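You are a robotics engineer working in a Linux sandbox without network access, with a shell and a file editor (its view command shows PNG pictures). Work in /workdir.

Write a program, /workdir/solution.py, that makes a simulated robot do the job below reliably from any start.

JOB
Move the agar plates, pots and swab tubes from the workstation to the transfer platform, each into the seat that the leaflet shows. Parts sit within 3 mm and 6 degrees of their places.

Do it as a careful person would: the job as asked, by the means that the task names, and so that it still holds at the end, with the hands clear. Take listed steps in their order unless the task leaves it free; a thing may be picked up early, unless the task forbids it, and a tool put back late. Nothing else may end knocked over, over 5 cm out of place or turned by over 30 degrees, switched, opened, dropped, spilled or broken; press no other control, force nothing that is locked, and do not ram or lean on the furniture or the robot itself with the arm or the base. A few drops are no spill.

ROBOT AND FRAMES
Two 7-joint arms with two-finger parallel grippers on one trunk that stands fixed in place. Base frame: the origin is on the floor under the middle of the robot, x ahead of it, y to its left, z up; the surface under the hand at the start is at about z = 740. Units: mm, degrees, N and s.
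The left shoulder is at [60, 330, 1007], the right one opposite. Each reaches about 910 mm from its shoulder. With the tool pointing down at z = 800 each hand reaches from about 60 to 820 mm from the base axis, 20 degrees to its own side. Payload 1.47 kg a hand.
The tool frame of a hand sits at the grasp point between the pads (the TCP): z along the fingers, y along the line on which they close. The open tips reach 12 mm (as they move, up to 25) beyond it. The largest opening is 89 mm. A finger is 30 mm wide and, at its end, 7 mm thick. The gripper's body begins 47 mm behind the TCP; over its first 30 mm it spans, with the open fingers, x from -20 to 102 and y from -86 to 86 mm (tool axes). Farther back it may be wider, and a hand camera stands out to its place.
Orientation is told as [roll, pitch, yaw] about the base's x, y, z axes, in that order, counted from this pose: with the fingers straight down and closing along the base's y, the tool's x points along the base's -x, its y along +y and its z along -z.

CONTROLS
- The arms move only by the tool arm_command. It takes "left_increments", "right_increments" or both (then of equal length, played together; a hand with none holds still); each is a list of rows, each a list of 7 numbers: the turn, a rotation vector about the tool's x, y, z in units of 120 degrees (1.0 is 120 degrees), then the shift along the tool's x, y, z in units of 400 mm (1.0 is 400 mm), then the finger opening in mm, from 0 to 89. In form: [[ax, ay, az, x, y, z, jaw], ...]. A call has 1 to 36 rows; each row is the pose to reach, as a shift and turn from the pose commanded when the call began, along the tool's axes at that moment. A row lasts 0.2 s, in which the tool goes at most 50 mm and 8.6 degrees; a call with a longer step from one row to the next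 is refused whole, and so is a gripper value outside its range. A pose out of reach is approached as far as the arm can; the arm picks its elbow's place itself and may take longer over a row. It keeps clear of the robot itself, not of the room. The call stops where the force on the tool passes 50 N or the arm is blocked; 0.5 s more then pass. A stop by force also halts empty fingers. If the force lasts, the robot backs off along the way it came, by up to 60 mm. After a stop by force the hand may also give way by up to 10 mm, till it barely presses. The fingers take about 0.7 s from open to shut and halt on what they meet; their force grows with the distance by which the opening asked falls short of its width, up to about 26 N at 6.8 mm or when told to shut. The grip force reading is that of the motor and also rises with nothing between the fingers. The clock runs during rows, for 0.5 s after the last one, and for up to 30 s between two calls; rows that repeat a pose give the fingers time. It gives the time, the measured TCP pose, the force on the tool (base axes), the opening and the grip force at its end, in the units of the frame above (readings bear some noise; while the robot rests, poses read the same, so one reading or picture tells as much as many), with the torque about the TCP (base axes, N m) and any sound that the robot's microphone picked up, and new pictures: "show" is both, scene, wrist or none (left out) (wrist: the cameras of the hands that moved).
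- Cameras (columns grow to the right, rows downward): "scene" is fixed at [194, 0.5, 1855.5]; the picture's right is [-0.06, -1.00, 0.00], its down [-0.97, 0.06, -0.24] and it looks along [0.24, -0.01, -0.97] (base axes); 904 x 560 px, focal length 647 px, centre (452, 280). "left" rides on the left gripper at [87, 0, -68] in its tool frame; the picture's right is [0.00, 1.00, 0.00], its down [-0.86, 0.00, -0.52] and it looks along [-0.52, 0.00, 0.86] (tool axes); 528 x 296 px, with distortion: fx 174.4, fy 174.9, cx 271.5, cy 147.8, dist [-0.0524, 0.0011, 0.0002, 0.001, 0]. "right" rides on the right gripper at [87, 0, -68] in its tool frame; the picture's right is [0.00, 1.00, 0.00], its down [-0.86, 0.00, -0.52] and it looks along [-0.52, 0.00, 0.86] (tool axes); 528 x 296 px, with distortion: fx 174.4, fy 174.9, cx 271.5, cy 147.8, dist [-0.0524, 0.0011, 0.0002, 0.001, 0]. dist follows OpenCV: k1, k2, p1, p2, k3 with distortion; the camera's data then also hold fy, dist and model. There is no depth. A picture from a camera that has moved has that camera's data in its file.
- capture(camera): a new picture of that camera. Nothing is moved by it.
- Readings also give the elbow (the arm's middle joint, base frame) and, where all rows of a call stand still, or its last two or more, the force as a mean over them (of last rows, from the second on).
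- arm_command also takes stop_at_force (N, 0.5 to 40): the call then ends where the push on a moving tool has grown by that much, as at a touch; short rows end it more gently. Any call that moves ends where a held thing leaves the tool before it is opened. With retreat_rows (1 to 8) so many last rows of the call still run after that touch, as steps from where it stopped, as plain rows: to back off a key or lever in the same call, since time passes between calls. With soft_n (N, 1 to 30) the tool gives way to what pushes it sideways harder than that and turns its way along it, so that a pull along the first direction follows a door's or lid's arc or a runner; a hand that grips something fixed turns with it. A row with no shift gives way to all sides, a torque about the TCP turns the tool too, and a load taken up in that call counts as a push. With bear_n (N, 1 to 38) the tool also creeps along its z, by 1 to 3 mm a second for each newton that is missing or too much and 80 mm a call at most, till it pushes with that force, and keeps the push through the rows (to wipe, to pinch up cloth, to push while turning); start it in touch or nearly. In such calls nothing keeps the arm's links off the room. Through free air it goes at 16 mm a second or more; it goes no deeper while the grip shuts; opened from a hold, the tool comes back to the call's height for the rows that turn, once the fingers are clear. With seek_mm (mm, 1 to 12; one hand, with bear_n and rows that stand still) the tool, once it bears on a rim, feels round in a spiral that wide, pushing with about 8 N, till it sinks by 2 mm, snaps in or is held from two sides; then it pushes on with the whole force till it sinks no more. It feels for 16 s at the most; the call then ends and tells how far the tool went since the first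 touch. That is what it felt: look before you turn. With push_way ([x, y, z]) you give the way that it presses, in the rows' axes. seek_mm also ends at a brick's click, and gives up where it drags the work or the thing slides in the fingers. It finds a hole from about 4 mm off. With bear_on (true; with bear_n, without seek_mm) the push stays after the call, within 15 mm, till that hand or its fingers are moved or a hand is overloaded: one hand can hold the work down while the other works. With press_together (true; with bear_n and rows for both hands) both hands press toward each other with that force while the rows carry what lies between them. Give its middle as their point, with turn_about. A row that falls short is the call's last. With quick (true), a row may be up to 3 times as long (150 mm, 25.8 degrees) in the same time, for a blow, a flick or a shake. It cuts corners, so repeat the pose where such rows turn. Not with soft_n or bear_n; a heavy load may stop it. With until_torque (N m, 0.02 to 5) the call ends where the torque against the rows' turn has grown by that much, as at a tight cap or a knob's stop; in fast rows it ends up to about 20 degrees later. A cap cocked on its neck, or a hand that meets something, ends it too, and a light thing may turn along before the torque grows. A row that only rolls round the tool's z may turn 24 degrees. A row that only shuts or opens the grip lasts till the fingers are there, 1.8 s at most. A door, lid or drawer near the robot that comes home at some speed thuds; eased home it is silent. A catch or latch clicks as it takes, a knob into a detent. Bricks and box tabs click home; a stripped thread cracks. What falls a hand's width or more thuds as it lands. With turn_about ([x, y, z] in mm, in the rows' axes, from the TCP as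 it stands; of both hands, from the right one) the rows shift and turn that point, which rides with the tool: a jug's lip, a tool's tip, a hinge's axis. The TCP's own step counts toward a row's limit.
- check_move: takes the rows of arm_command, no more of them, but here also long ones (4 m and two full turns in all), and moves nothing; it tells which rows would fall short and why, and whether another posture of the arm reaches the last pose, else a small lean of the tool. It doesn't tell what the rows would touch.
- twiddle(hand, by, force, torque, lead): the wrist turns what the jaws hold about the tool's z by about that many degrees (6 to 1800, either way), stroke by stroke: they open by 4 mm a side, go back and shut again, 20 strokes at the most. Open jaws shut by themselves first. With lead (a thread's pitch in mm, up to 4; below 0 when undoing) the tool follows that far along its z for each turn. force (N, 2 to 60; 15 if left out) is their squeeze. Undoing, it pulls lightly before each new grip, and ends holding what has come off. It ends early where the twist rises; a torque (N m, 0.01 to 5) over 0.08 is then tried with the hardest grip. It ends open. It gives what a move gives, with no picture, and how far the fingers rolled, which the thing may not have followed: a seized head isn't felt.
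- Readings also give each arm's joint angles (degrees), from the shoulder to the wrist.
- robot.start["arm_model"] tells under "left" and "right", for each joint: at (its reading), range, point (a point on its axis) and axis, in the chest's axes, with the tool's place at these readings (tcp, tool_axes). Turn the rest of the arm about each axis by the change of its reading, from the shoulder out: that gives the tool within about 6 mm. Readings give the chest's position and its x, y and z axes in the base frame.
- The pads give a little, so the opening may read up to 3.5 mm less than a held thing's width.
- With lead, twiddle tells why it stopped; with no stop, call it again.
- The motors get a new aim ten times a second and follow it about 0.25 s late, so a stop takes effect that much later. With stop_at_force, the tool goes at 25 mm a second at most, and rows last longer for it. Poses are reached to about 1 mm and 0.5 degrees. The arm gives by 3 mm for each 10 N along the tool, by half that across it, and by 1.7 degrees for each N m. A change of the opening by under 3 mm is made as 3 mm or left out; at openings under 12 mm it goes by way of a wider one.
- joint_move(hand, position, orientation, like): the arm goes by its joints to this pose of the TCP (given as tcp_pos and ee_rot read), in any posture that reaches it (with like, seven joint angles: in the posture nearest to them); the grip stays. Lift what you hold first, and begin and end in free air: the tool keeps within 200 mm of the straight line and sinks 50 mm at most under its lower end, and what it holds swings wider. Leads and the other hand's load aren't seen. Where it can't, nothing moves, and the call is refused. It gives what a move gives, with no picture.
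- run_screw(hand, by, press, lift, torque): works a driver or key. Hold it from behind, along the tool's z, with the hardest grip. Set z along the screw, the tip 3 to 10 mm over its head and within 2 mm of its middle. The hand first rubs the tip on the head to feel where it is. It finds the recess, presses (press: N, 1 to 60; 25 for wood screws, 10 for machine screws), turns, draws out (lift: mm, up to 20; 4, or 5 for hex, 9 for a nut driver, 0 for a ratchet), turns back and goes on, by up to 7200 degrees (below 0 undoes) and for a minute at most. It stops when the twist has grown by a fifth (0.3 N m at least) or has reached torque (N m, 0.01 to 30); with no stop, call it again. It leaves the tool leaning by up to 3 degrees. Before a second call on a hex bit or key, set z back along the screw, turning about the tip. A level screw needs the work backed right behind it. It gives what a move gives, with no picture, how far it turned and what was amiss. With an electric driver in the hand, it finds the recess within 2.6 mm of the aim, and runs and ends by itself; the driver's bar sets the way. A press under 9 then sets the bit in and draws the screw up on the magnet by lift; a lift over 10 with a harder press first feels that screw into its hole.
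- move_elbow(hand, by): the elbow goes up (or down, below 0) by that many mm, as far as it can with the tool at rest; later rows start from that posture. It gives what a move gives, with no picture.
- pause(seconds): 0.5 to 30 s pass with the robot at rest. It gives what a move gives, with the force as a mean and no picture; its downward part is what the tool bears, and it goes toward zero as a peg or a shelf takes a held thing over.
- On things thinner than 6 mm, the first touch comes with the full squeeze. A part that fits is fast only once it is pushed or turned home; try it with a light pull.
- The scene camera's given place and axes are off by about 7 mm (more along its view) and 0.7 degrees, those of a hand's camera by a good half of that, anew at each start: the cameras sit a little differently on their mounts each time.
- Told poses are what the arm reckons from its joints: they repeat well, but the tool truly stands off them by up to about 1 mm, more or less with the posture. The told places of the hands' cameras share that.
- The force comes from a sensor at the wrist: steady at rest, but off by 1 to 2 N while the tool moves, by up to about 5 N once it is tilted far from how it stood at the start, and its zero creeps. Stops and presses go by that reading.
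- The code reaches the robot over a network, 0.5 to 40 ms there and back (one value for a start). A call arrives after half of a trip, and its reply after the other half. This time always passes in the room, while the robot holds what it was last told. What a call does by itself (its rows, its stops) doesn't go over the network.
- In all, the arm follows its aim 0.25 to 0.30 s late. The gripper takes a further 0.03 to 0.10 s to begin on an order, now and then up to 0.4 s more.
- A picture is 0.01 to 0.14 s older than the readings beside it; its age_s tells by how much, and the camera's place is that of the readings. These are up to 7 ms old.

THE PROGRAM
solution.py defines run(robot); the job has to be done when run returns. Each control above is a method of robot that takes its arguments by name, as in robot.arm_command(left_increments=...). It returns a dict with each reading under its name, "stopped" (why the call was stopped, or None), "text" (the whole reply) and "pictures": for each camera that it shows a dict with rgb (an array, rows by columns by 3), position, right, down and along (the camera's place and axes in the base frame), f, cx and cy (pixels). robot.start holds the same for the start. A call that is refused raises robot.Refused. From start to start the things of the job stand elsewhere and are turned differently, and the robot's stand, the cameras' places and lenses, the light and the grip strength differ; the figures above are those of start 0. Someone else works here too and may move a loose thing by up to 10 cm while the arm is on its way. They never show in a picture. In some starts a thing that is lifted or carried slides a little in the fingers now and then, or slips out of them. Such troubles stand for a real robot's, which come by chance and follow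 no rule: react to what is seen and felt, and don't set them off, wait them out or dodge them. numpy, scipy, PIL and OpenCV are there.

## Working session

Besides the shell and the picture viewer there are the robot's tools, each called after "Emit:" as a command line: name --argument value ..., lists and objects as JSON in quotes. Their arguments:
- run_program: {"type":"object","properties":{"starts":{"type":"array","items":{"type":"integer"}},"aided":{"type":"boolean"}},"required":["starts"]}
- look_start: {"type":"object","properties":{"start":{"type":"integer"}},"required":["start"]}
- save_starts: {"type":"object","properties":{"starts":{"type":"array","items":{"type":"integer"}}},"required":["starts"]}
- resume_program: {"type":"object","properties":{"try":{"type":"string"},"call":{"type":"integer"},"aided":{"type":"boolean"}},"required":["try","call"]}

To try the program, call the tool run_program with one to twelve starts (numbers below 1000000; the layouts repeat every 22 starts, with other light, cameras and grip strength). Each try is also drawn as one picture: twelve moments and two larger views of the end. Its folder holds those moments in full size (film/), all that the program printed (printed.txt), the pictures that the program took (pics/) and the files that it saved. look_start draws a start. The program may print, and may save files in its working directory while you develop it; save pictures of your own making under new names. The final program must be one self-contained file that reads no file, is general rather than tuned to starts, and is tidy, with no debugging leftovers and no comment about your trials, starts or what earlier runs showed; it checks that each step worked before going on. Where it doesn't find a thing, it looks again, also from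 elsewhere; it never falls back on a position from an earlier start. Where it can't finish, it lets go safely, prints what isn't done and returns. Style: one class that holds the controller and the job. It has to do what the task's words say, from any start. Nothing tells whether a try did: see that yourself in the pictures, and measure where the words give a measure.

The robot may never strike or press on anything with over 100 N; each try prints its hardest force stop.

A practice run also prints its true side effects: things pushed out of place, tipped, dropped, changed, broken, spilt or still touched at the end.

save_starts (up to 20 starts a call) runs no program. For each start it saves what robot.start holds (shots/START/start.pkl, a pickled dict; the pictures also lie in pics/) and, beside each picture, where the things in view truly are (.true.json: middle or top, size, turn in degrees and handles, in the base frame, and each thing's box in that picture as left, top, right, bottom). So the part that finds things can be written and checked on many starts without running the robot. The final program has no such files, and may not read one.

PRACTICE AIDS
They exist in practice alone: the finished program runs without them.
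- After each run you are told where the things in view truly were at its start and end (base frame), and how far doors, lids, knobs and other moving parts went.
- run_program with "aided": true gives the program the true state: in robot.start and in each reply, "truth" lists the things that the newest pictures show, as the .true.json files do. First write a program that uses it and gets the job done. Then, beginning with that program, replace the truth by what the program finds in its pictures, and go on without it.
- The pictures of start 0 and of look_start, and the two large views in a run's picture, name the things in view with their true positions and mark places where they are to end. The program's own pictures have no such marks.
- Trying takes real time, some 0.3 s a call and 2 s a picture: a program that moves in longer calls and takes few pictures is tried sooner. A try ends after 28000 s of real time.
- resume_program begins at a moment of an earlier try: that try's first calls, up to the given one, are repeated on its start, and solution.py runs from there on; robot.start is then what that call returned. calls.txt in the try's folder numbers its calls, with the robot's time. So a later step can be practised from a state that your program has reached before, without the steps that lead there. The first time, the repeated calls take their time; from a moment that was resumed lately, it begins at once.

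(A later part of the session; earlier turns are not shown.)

View /workdir/v/scenes0.png

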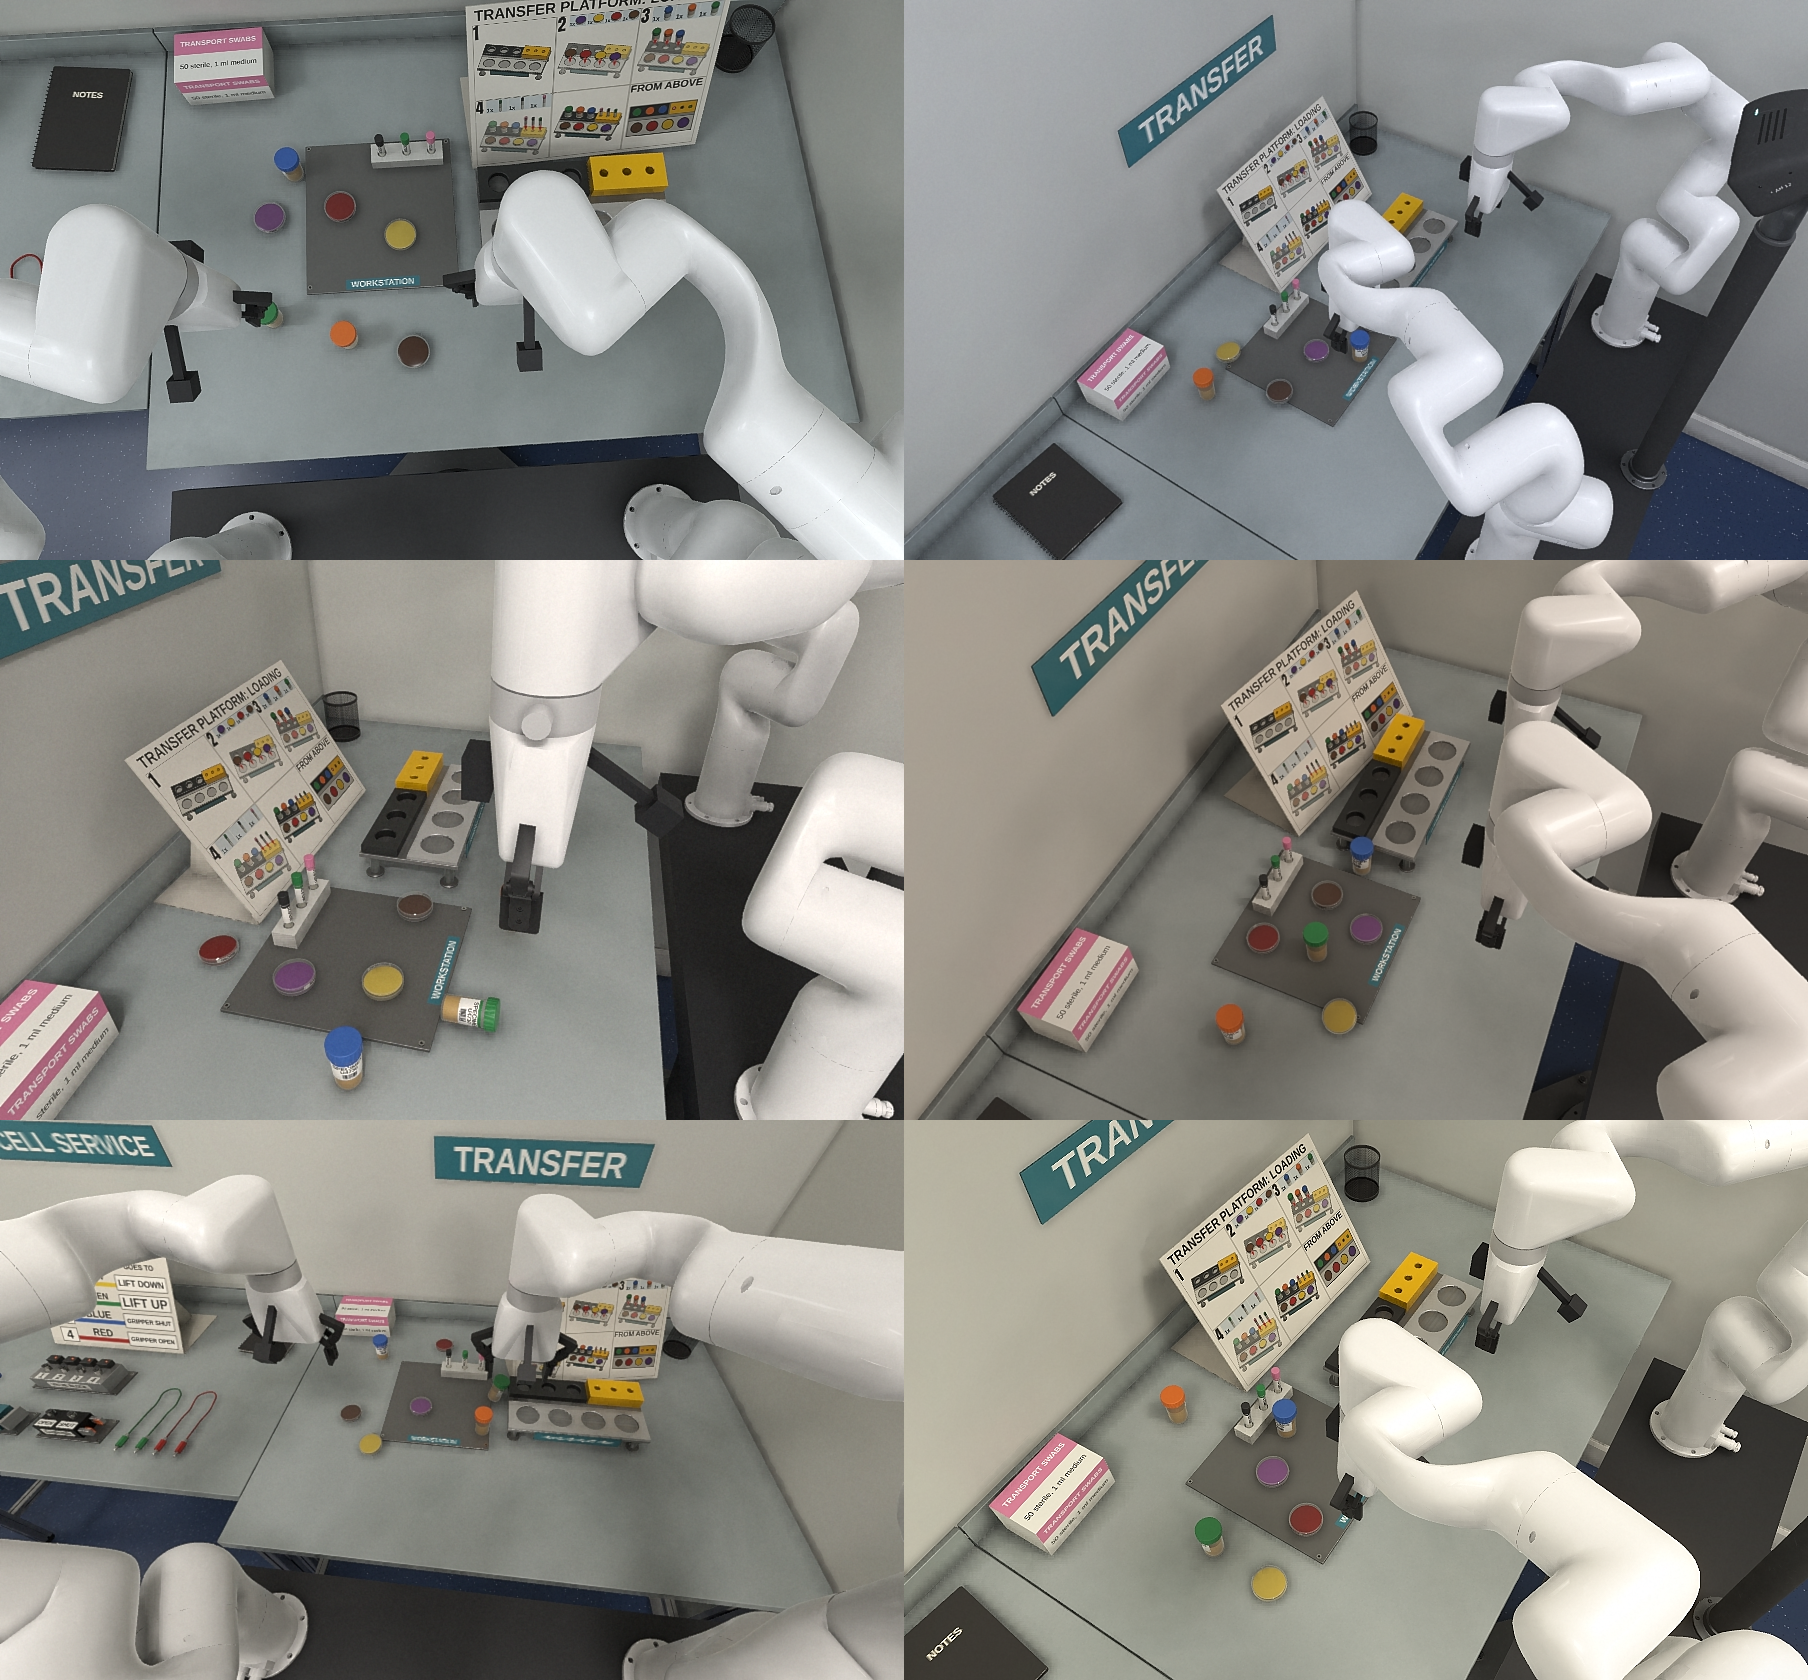

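View /workdir/v/scenes1.png

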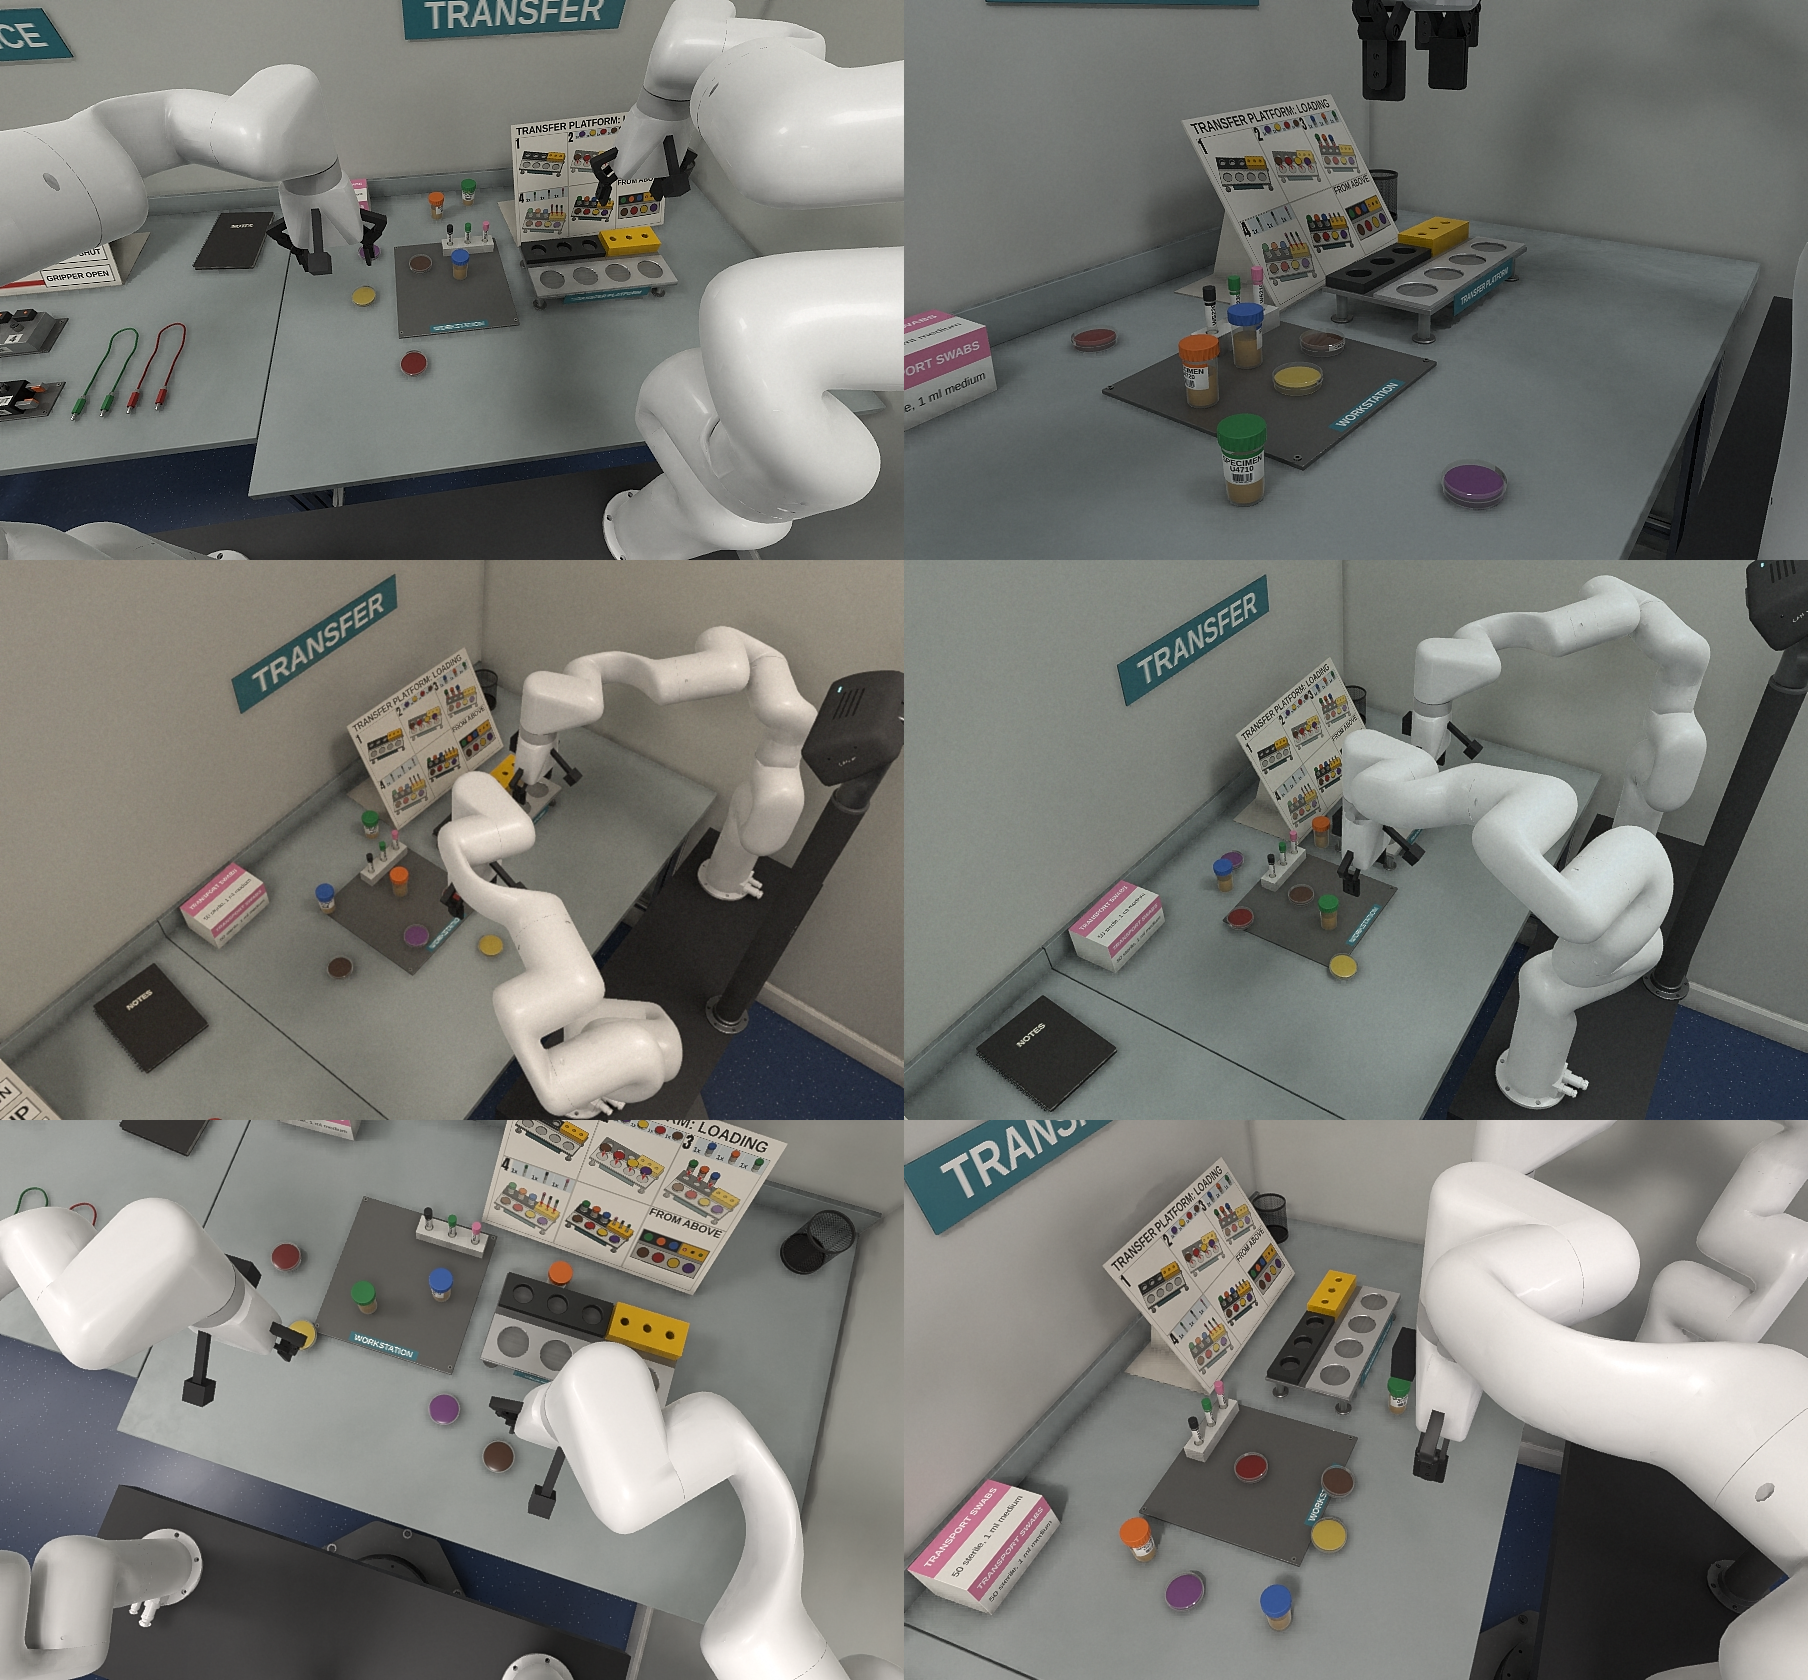

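View /workdir/v/scenes2.png

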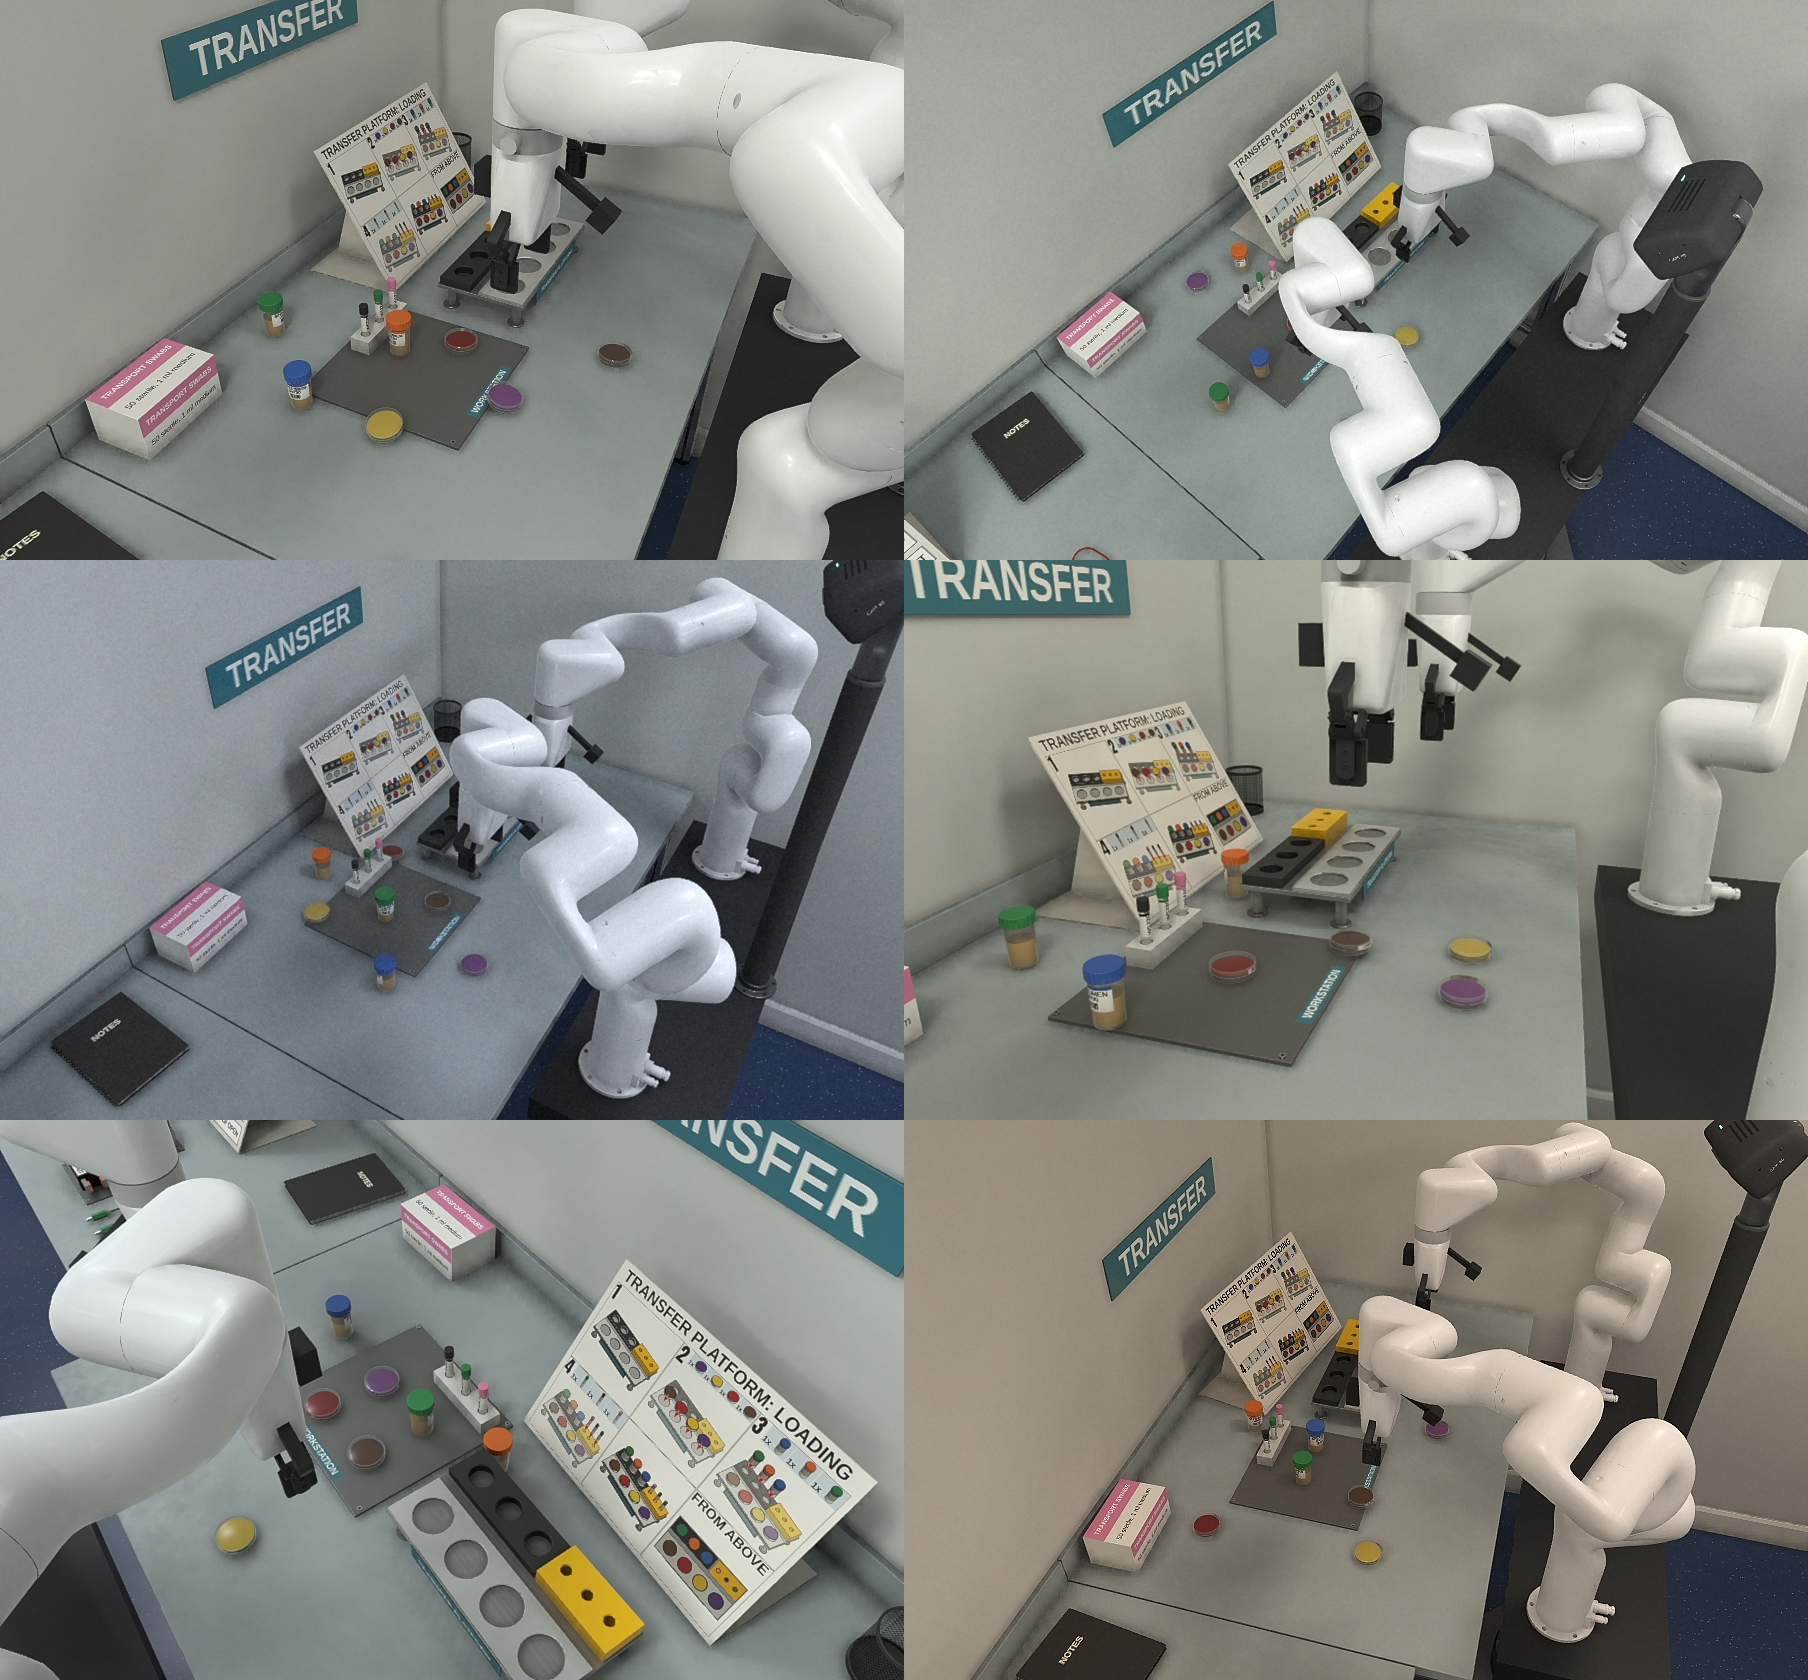

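View /workdir/v/scenes3.png

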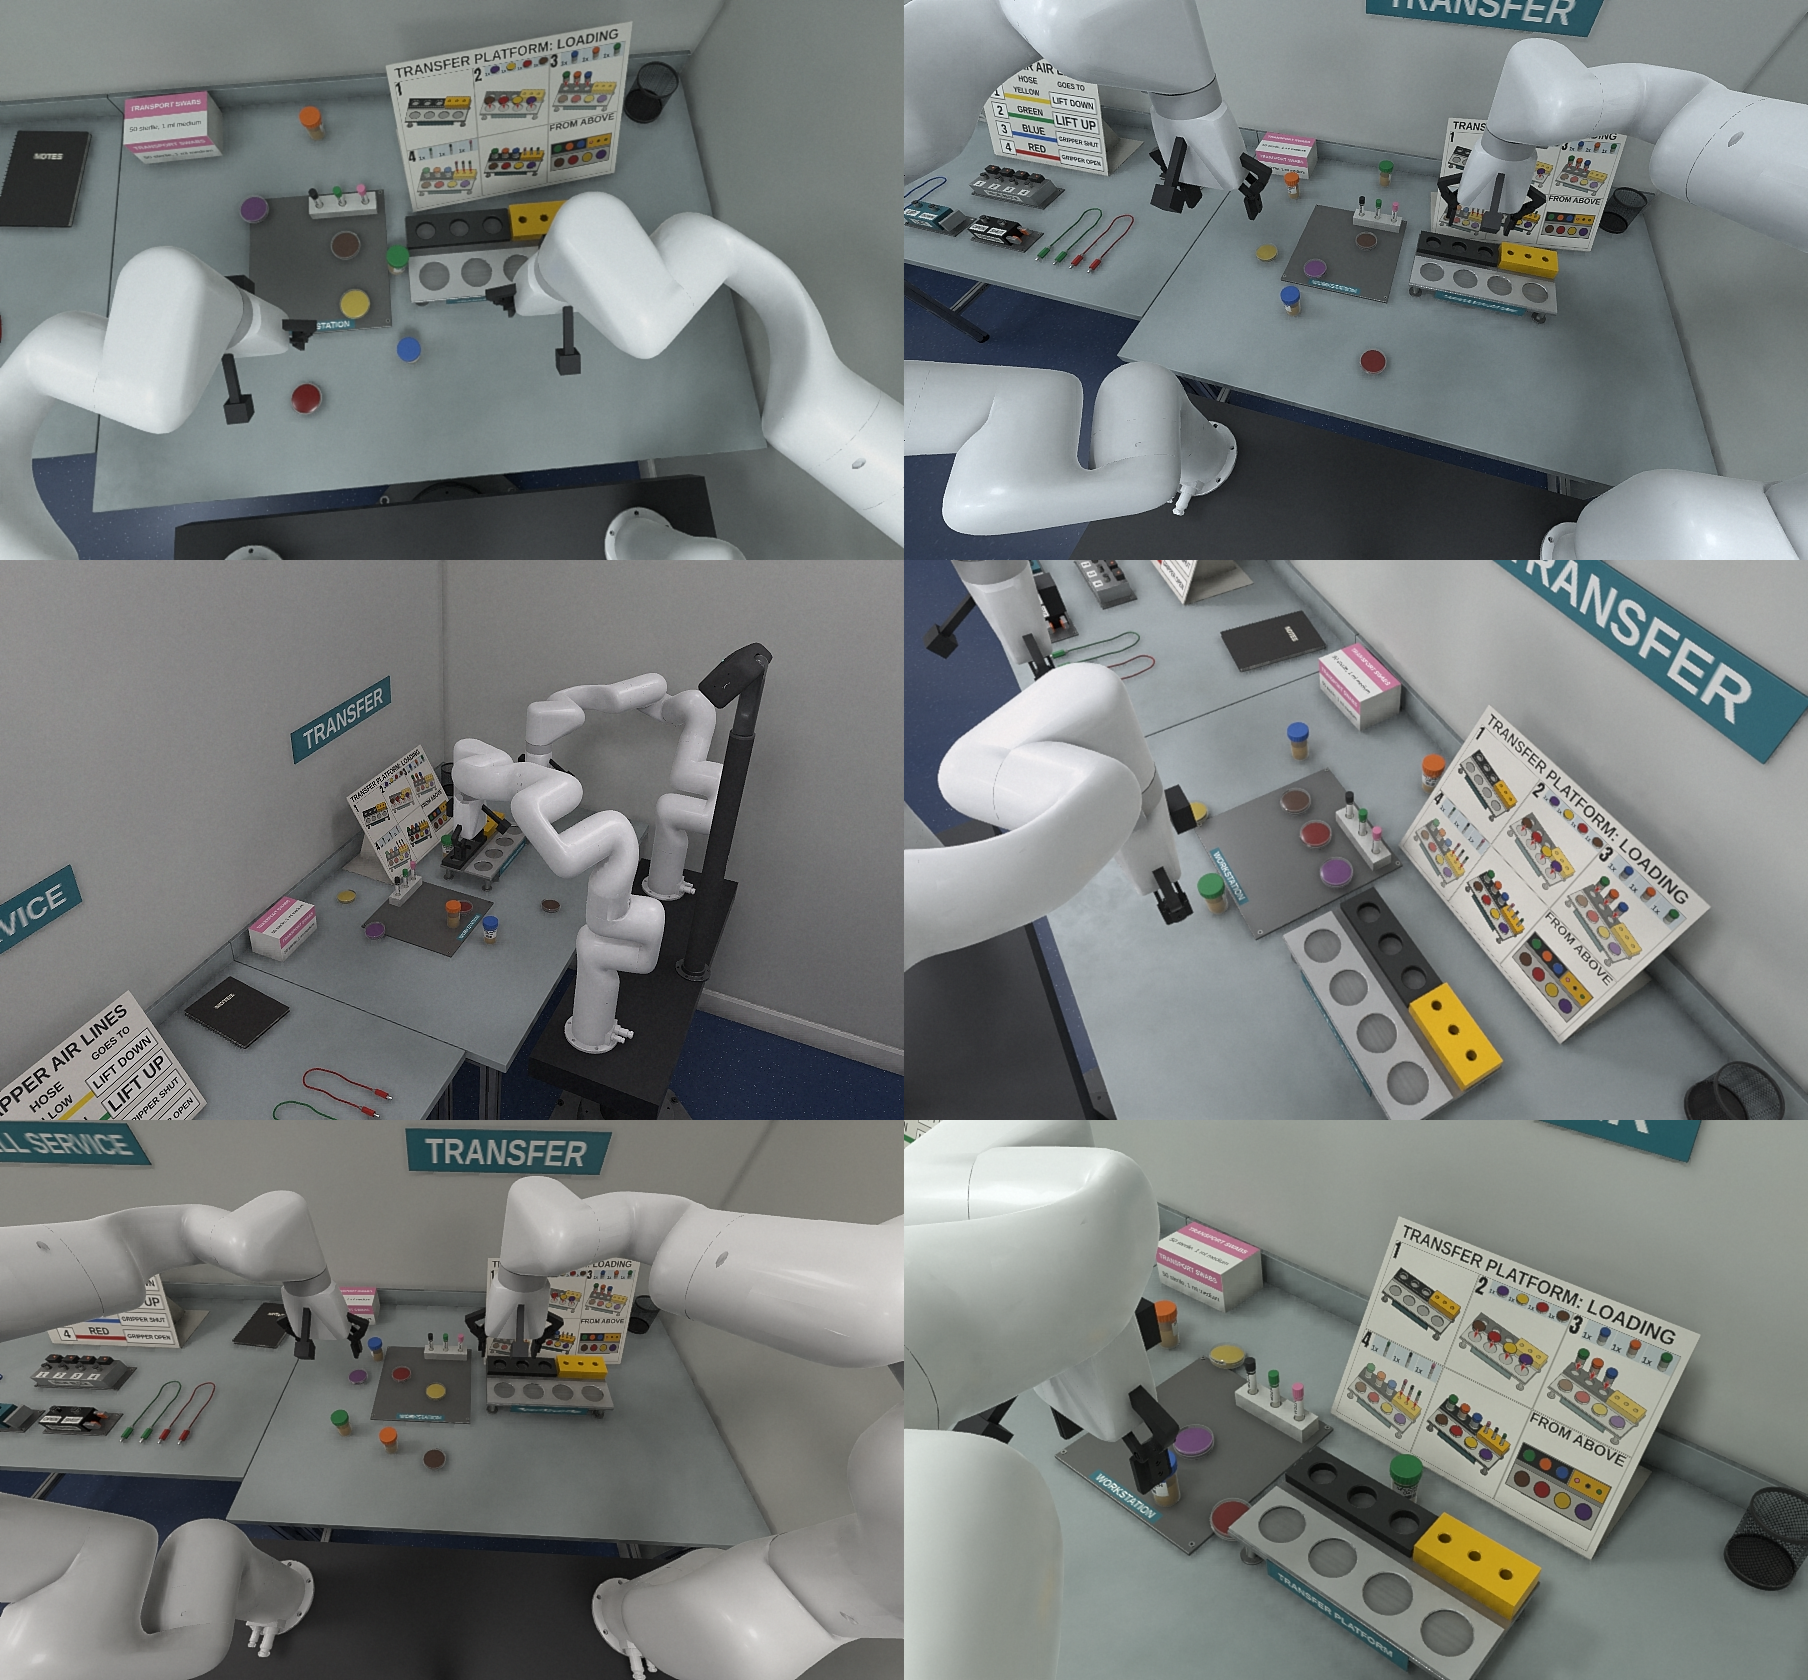

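```bash
cd /workdir; python3 -c "
from PIL import Image
im=Image.open('shots/16/pics/000_scene.png').crop((370,130,890,560)).resize((1560,1290),Image.LANCZOS); im.save('v/a.png')
im=Image.open('shots/23/pics/000_scene.png').crop((300,80,820,560)).resize((1560,1440),Image.LANCZOS); im.save('v/b.png')
"
python3 -c "
import json,pickle
for s in range(24):
    d=json.load(open(f'shots/{s}/pics/000_scene.true.json'))
    st=pickle.load(open(f'shots/{s}/start.pkl','rb'))
    print(s, [(t['name'],t['tilt'],t['foot_top_z']) for t in d['things'] if t['tilt']!=0], st['left_tcp_pos'], st['right_tcp_pos'],st['left_ee_rot'],st['right_ee_rot'], st['chest position'], st['pictures']['scene']['position'], st['pictures']['scene']['f'], st['pictures']['left']['f'], st['pictures']['right']['f'], 'dist' in st['pictures']['scene'])
"
grep -h -o '{"name": "leaflet[^}]*}' shots/*/pics/*.true.json | sort | uniq | head -20
```

```text
0 [] [372.6, 274.8, 1097.1] [382.0, -85.5, 1089.0] [0.0, 0.0, 0.1] [0.0, 0.0, 0.0] [-0.1, -0.1, 1007.2] [1.9400e+02 5.0000e-01 1.8555e+03] 646.9 174.4 174.4 False
1 [('red agar plate', 10, [737.0, 768.0]), ('yellow agar plate', 8, [739.0, 764.0])] [446.1, 203.6, 1060.8] [362.3, -148.9, 1091.5] [0.0, 0.0, 0.0] [0.0, 0.0, 0.0] [-0.1, -0.0, 1007.0] [  -7.8  923.1 2137.7] 769.3 174.4 174.4 False
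2 [('green-capped pot', 86, [729.0, 789.0])] [376.9, 378.8, 1062.9] [388.1, -51.6, 1105.3] [0.0, -0.1, 0.0] [0.2, 0.1, 0.0] [-0.1, -0.3, 1006.9] [ 351.7  779.8 1381.3] 607.0 174.4 174.4 False
3 [('yellow agar plate', 11, [738.0, 767.0])] [364.8, 142.4, 1118.3] [424.2, -183.1, 1039.8] [-0.1, 0.0, 0.1] [-0.1, 0.0, 0.1] [0.1, -0.1, 1007.0] [ 316.1  684.9 1896.9] 769.3 174.4 174.4 False
4 [('yellow agar plate', 7, [739.0, 763.0]), ('green-capped pot', 13, [738.0, 819.0])] [449.6, 322.5, 1045.2] [459.2, -58.2, 1035.3] [0.0, 0.0, -0.1] [0.0, -0.1, 0.0] [0.2, -0.0, 1007.1] [ -19.     8.6 1497.5] 365.4 174.4 174.4 False
5 [] [408.8, 217.2, 1045.6] [378.0, -102.7, 1064.5] [0.0, 0.0, 0.0] [0.0, 0.0, 0.0] [0.0, -0.0, 1007.0] [ 165.3  647.8 1911.1] 769.3 174.4 174.4 False
6 [] [449.9, 109.0, 1036.1] [502.4, -387.1, 1070.3] [0.1, 0.1, 0.1] [0.0, 0.0, 0.1] [-0.1, -0.2, 1007.0] [ -19.4  -11.2 1497.3] 410.7 174.4 174.4 False
7 [] [382.5, 260.2, 1098.5] [528.3, -76.9, 1117.2] [0.0, 0.0, 0.1] [0.0, 0.0, 0.0] [0.0, 0.1, 1007.1] [ 111.   757.9 1130.4] 755.3 174.4 174.4 False
8 [] [354.9, 297.1, 1105.8] [459.7, -52.7, 1036.7] [0.0, 0.0, 0.1] [0.0, 0.0, 0.0] [-0.0, 0.0, 1006.9] [-127.4  961.6 2229.8] 769.3 174.4 174.4 False
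9 [('yellow agar plate', 11, [738.0, 767.0])] [434.1, 261.8, 1013.1] [459.9, -54.5, 1025.9] [0.0, 0.1, -0.1] [0.0, 0.0, -0.1] [0.2, -0.2, 1007.2] [ -27.9 1138.7 1945.8] 769.3 174.4 174.4 False
10 [('yellow agar plate', 8, [738.0, 764.0])] [418.2, 198.1, 1091.1] [420.0, -194.2, 1075.9] [0.0, 0.0, 0.1] [0.0, 0.0, 0.0] [-0.0, -0.2, 1006.9] [ 279.9 -104.  1839.3] 619.8 174.4 174.4 False
11 [('brown agar plate', 13, [737.0, 771.0]), ('yellow agar plate', 7, [739.0, 763.0])] [353.0, 169.6, 1107.6] [370.7, -128.9, 1087.4] [0.0, 0.0, 0.0] [0.1, -0.1, 0.0] [0.0, -0.1, 1007.1] [ 306.3  581.7 1594. ] 604.5 174.4 174.4 False
12 [('yellow agar plate', 9, [739.0, 765.0]), ('purple agar plate', 8, [739.0, 764.0])] [396.7, 238.3, 1086.9] [442.7, -133.7, 1061.4] [0.0, 0.1, 0.0] [0.0, 0.0, 0.0] [0.1, -0.0, 1007.0] [ 121.1  955.4 1560.9] 769.3 174.4 174.4 False
13 [] [389.7, 249.7, 1105.1] [388.9, -43.1, 1087.2] [0.0, 0.0, 0.0] [0.0, 0.0, 0.1] [-0.1, 0.1, 1006.8] [-143.8  799.3 2282.7] 769.3 174.4 174.4 False
14 [('red agar plate', 7, [739.0, 764.0])] [381.0, 263.1, 1063.3] [390.8, -26.4, 1047.1] [0.0, 0.0, 0.0] [0.0, 0.0, 0.0] [-0.0, 0.0, 1007.0] [-115.2 1181.5 1922.1] 769.3 174.4 174.4 False
15 [] [424.0, 185.5, 1042.0] [420.2, -195.2, 1016.0] [0.0, 0.0, 0.1] [-0.1, 0.0, -0.1] [0.0, -0.4, 1007.1] [ 266.2  774.8 1169.6] 692.3 174.4 174.4 False
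16 [] [406.5, 220.7, 1067.9] [384.2, -75.1, 1106.4] [0.0, 0.0, 0.1] [0.0, 0.0, 0.0] [-0.1, -0.4, 1007.3] [ 286.3 -521.1 1710.6] 765.3 174.4 174.4 False
17 [] [433.0, 282.7, 1048.9] [435.0, -158.6, 1073.0] [0.0, 0.0, 0.0] [0.0, 0.0, 0.1] [0.1, -0.0, 1006.8] [ 225.  1260.9 1973.8] 769.3 174.4 174.4 False
18 [('green-capped pot', 7, [740.0, 818.0])] [410.1, 212.7, 1054.3] [432.5, -165.4, 1048.6] [0.1, 0.1, -0.1] [0.0, -0.1, 0.0] [0.0, 0.0, 1007.0] [ 261.9  -22.2 1764. ] 555.8 174.4 174.4 False
19 [] [338.2, 316.2, 1120.0] [498.1, -69.9, 1029.0] [-0.1, 0.0, 0.2] [0.0, 0.0, 0.0] [-0.1, 0.1, 1007.1] [ -25.1   20.3 1492.4] 382.4 174.4 174.4 False
20 [('purple agar plate', 10, [739.0, 766.0])] [462.1, 171.4, 1056.6] [442.0, -224.4, 1011.7] [0.1, 0.1, 0.0] [0.0, 0.0, 0.1] [-0.2, -0.0, 1006.8] [-252.1 1633.  2093.5] 769.3 174.4 174.4 False
21 [('yellow agar plate', 7, [739.0, 764.0])] [367.3, 280.9, 1112.6] [384.9, -72.6, 1056.7] [0.0, 0.0, 0.0] [0.0, 0.0, 0.0] [-0.0, -0.1, 1006.9] [ 382.4 -514.5 1660.4] 630.0 174.4 174.4 False
22 [] [465.4, 261.5, 1014.3] [453.6, -89.1, 1043.1] [0.1, 0.2, 0.3] [0.0, 0.0, 0.1] [0.0, -0.0, 1006.9] [ -23.2    3.9 1491.5] 333.7 174.4 174.4 False
23 [('red agar plate', 10, [737.0, 768.0]), ('yellow agar plate', 8, [739.0, 764.0])] [399.3, 233.5, 1048.5] [374.7, -113.2, 1072.7] [0.0, 0.0, 0.0] [0.0, 0.0, 0.1] [-0.2, 0.1, 1006.9] [ 140.3 -538.2 1531.5] 769.3 174.4 174.4 False
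{"name": "leaflet", "centre": [807.0, -273.0, 873.0], "size": [420.0, 193.0, 265.0], "yaw": -87.0, "tilt": 0, "foot_top_z": [740.0, 1005.0], "box": [-25, 178, 173, 342]}
{"name": "leaflet", "centre": [807.0, -273.0, 873.0], "size": [420.0, 193.0, 265.0], "yaw": -87.0, "tilt": 0, "foot_top_z": [740.0, 1005.0], "box": [109, 184, 286, 292]}
{"name": "leaflet", "centre": [807.0, -273.0, 873.0], "size": [420.0, 193.0, 265.0], "yaw": -87.0, "tilt": 0, "foot_top_z": [740.0, 1005.0], "box": [480, 138, 640, 245]}
{"name": "leaflet", "centre": [834.0, -484.0, 873.0], "size": [420.0, 193.0, 265.0], "yaw": -85.0, "tilt": 0, "foot_top_z": [740.0, 1005.0], "box": [-23, 181, 168, 331]}
{"name": "leaflet", "centre": [834.0, -484.0, 873.0], "size": [420.0, 193.0, 265.0], "yaw": -85.0, "tilt": 0, "foot_top_z": [740.0, 1005.0], "box": [150, 169, 329, 289]}
{"name": "leaflet", "centre": [834.0, -484.0, 873.0], "size": [420.0, 193.0, 265.0], "yaw": -85.0, "tilt": 0, "foot_top_z": [740.0, 1005.0], "box": [497, 112, 665, 248]}
{"name": "leaflet", "centre": [844.0, -197.0, 873.0], "size": [420.0, 193.0, 265.0], "yaw": -82.0, "tilt": 0, "foot_top_z": [740.0, 1005.0], "box": [139, 181, 313, 288]}
{"name": "leaflet", "centre": [844.0, -197.0, 873.0], "size": [420.0, 193.0, 265.0], "yaw": -82.0, "tilt": 0, "foot_top_z": [740.0, 1005.0], "box": [51, 196, 177, 307]}
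{"name": "leaflet", "centre": [844.0, -197.0, 873.0], "size": [420.0, 193.0, 265.0], "yaw": -82.0, "tilt": 0, "foot_top_z": [740.0, 1005.0], "box": [526, 118, 723, 252]}
```

View /workdir/v/a.png

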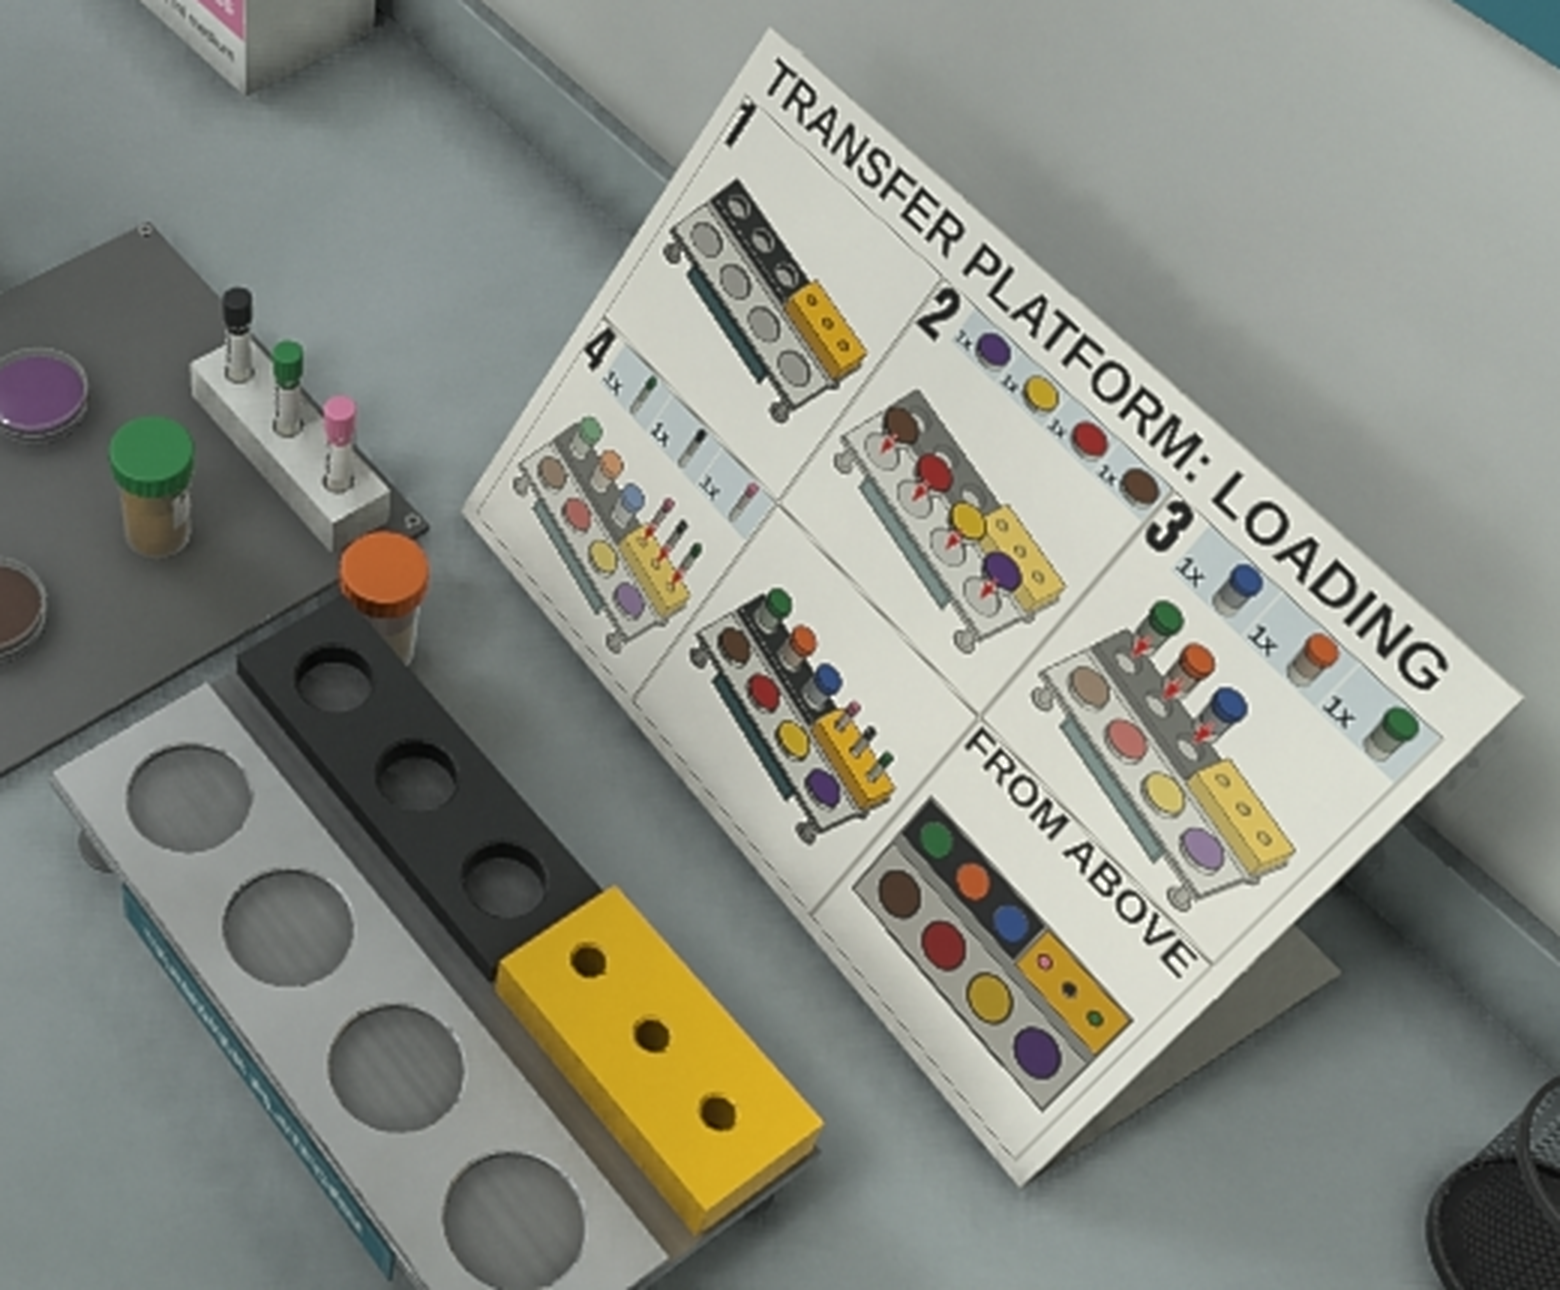

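Emit:
look_start --start 23

```text
clock: 0.0
left_tcp_pos: [399.3, 233.5, 1048.5]
left_ee_rot: [0.0, 0.0, 0.0]
left_wrist_force: [0.0, 0.0, 0.0]
left_torque: [0.0, 0.0, 0.0]
left_width: 88.9
left_grasp_force: 0.1
left_joint angles: [47.5, -27.7, -25.2, 127.0, -11.6, 78.7, -152.8]
left_elbow: [13.0, 415.0, 1287.9]
right_tcp_pos: [374.7, -113.2, 1072.7]
right_ee_rot: [0.0, 0.0, 0.1]
right_wrist_force: [0.0, 0.0, 0.0]
right_torque: [0.0, 0.0, 0.0]
right_width: 88.9
right_grasp_force: 0.0
right_joint angles: [53.8, -19.7, -16.0, 118.5, -5.4, 80.4, -140.4]
right_elbow: [42.1, -380.0, 1300.0]
chest position: [-0.2, 0.1, 1006.9]
chest axes: [[1.0, 0.0004, 0.0], [-0.0004, 1.0, 0.0], [0.0, 0.0, 1.0]]
pictures: runs/003_start23/pics/000_scene.png, runs/003_start23/pics/000_right.png, runs/003_start23/pics/000_left.png
```

View /workdir/runs/003_start23/pics/000_scene.png

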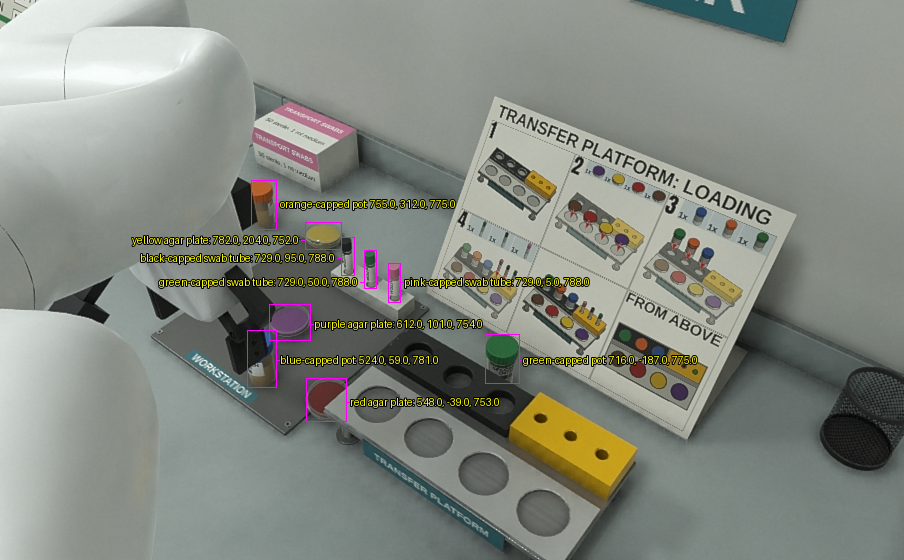

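```bash
cd /workdir; ls -R runs pics; python3 -c "
from PIL import Image
W=Image.new('RGB',(528*3,296*4))
for i,s in enumerate([0,1,2,4,6,10]):
    W.paste(Image.open(f'shots/{s}/pics/000_left.png'),((i%3)*528,(i//3)*592))
    W.paste(Image.open(f'shots/{s}/pics/000_right.png'),((i%3)*528,(i//3)*592+296))
W.save('v/a.png')
"
```

```text
pics:

runs:
003_start23

runs/003_start23:
pics

runs/003_start23/pics:
000_left.json
000_left.png
000_right.json
000_right.png
000_scene.json
000_scene.png
```

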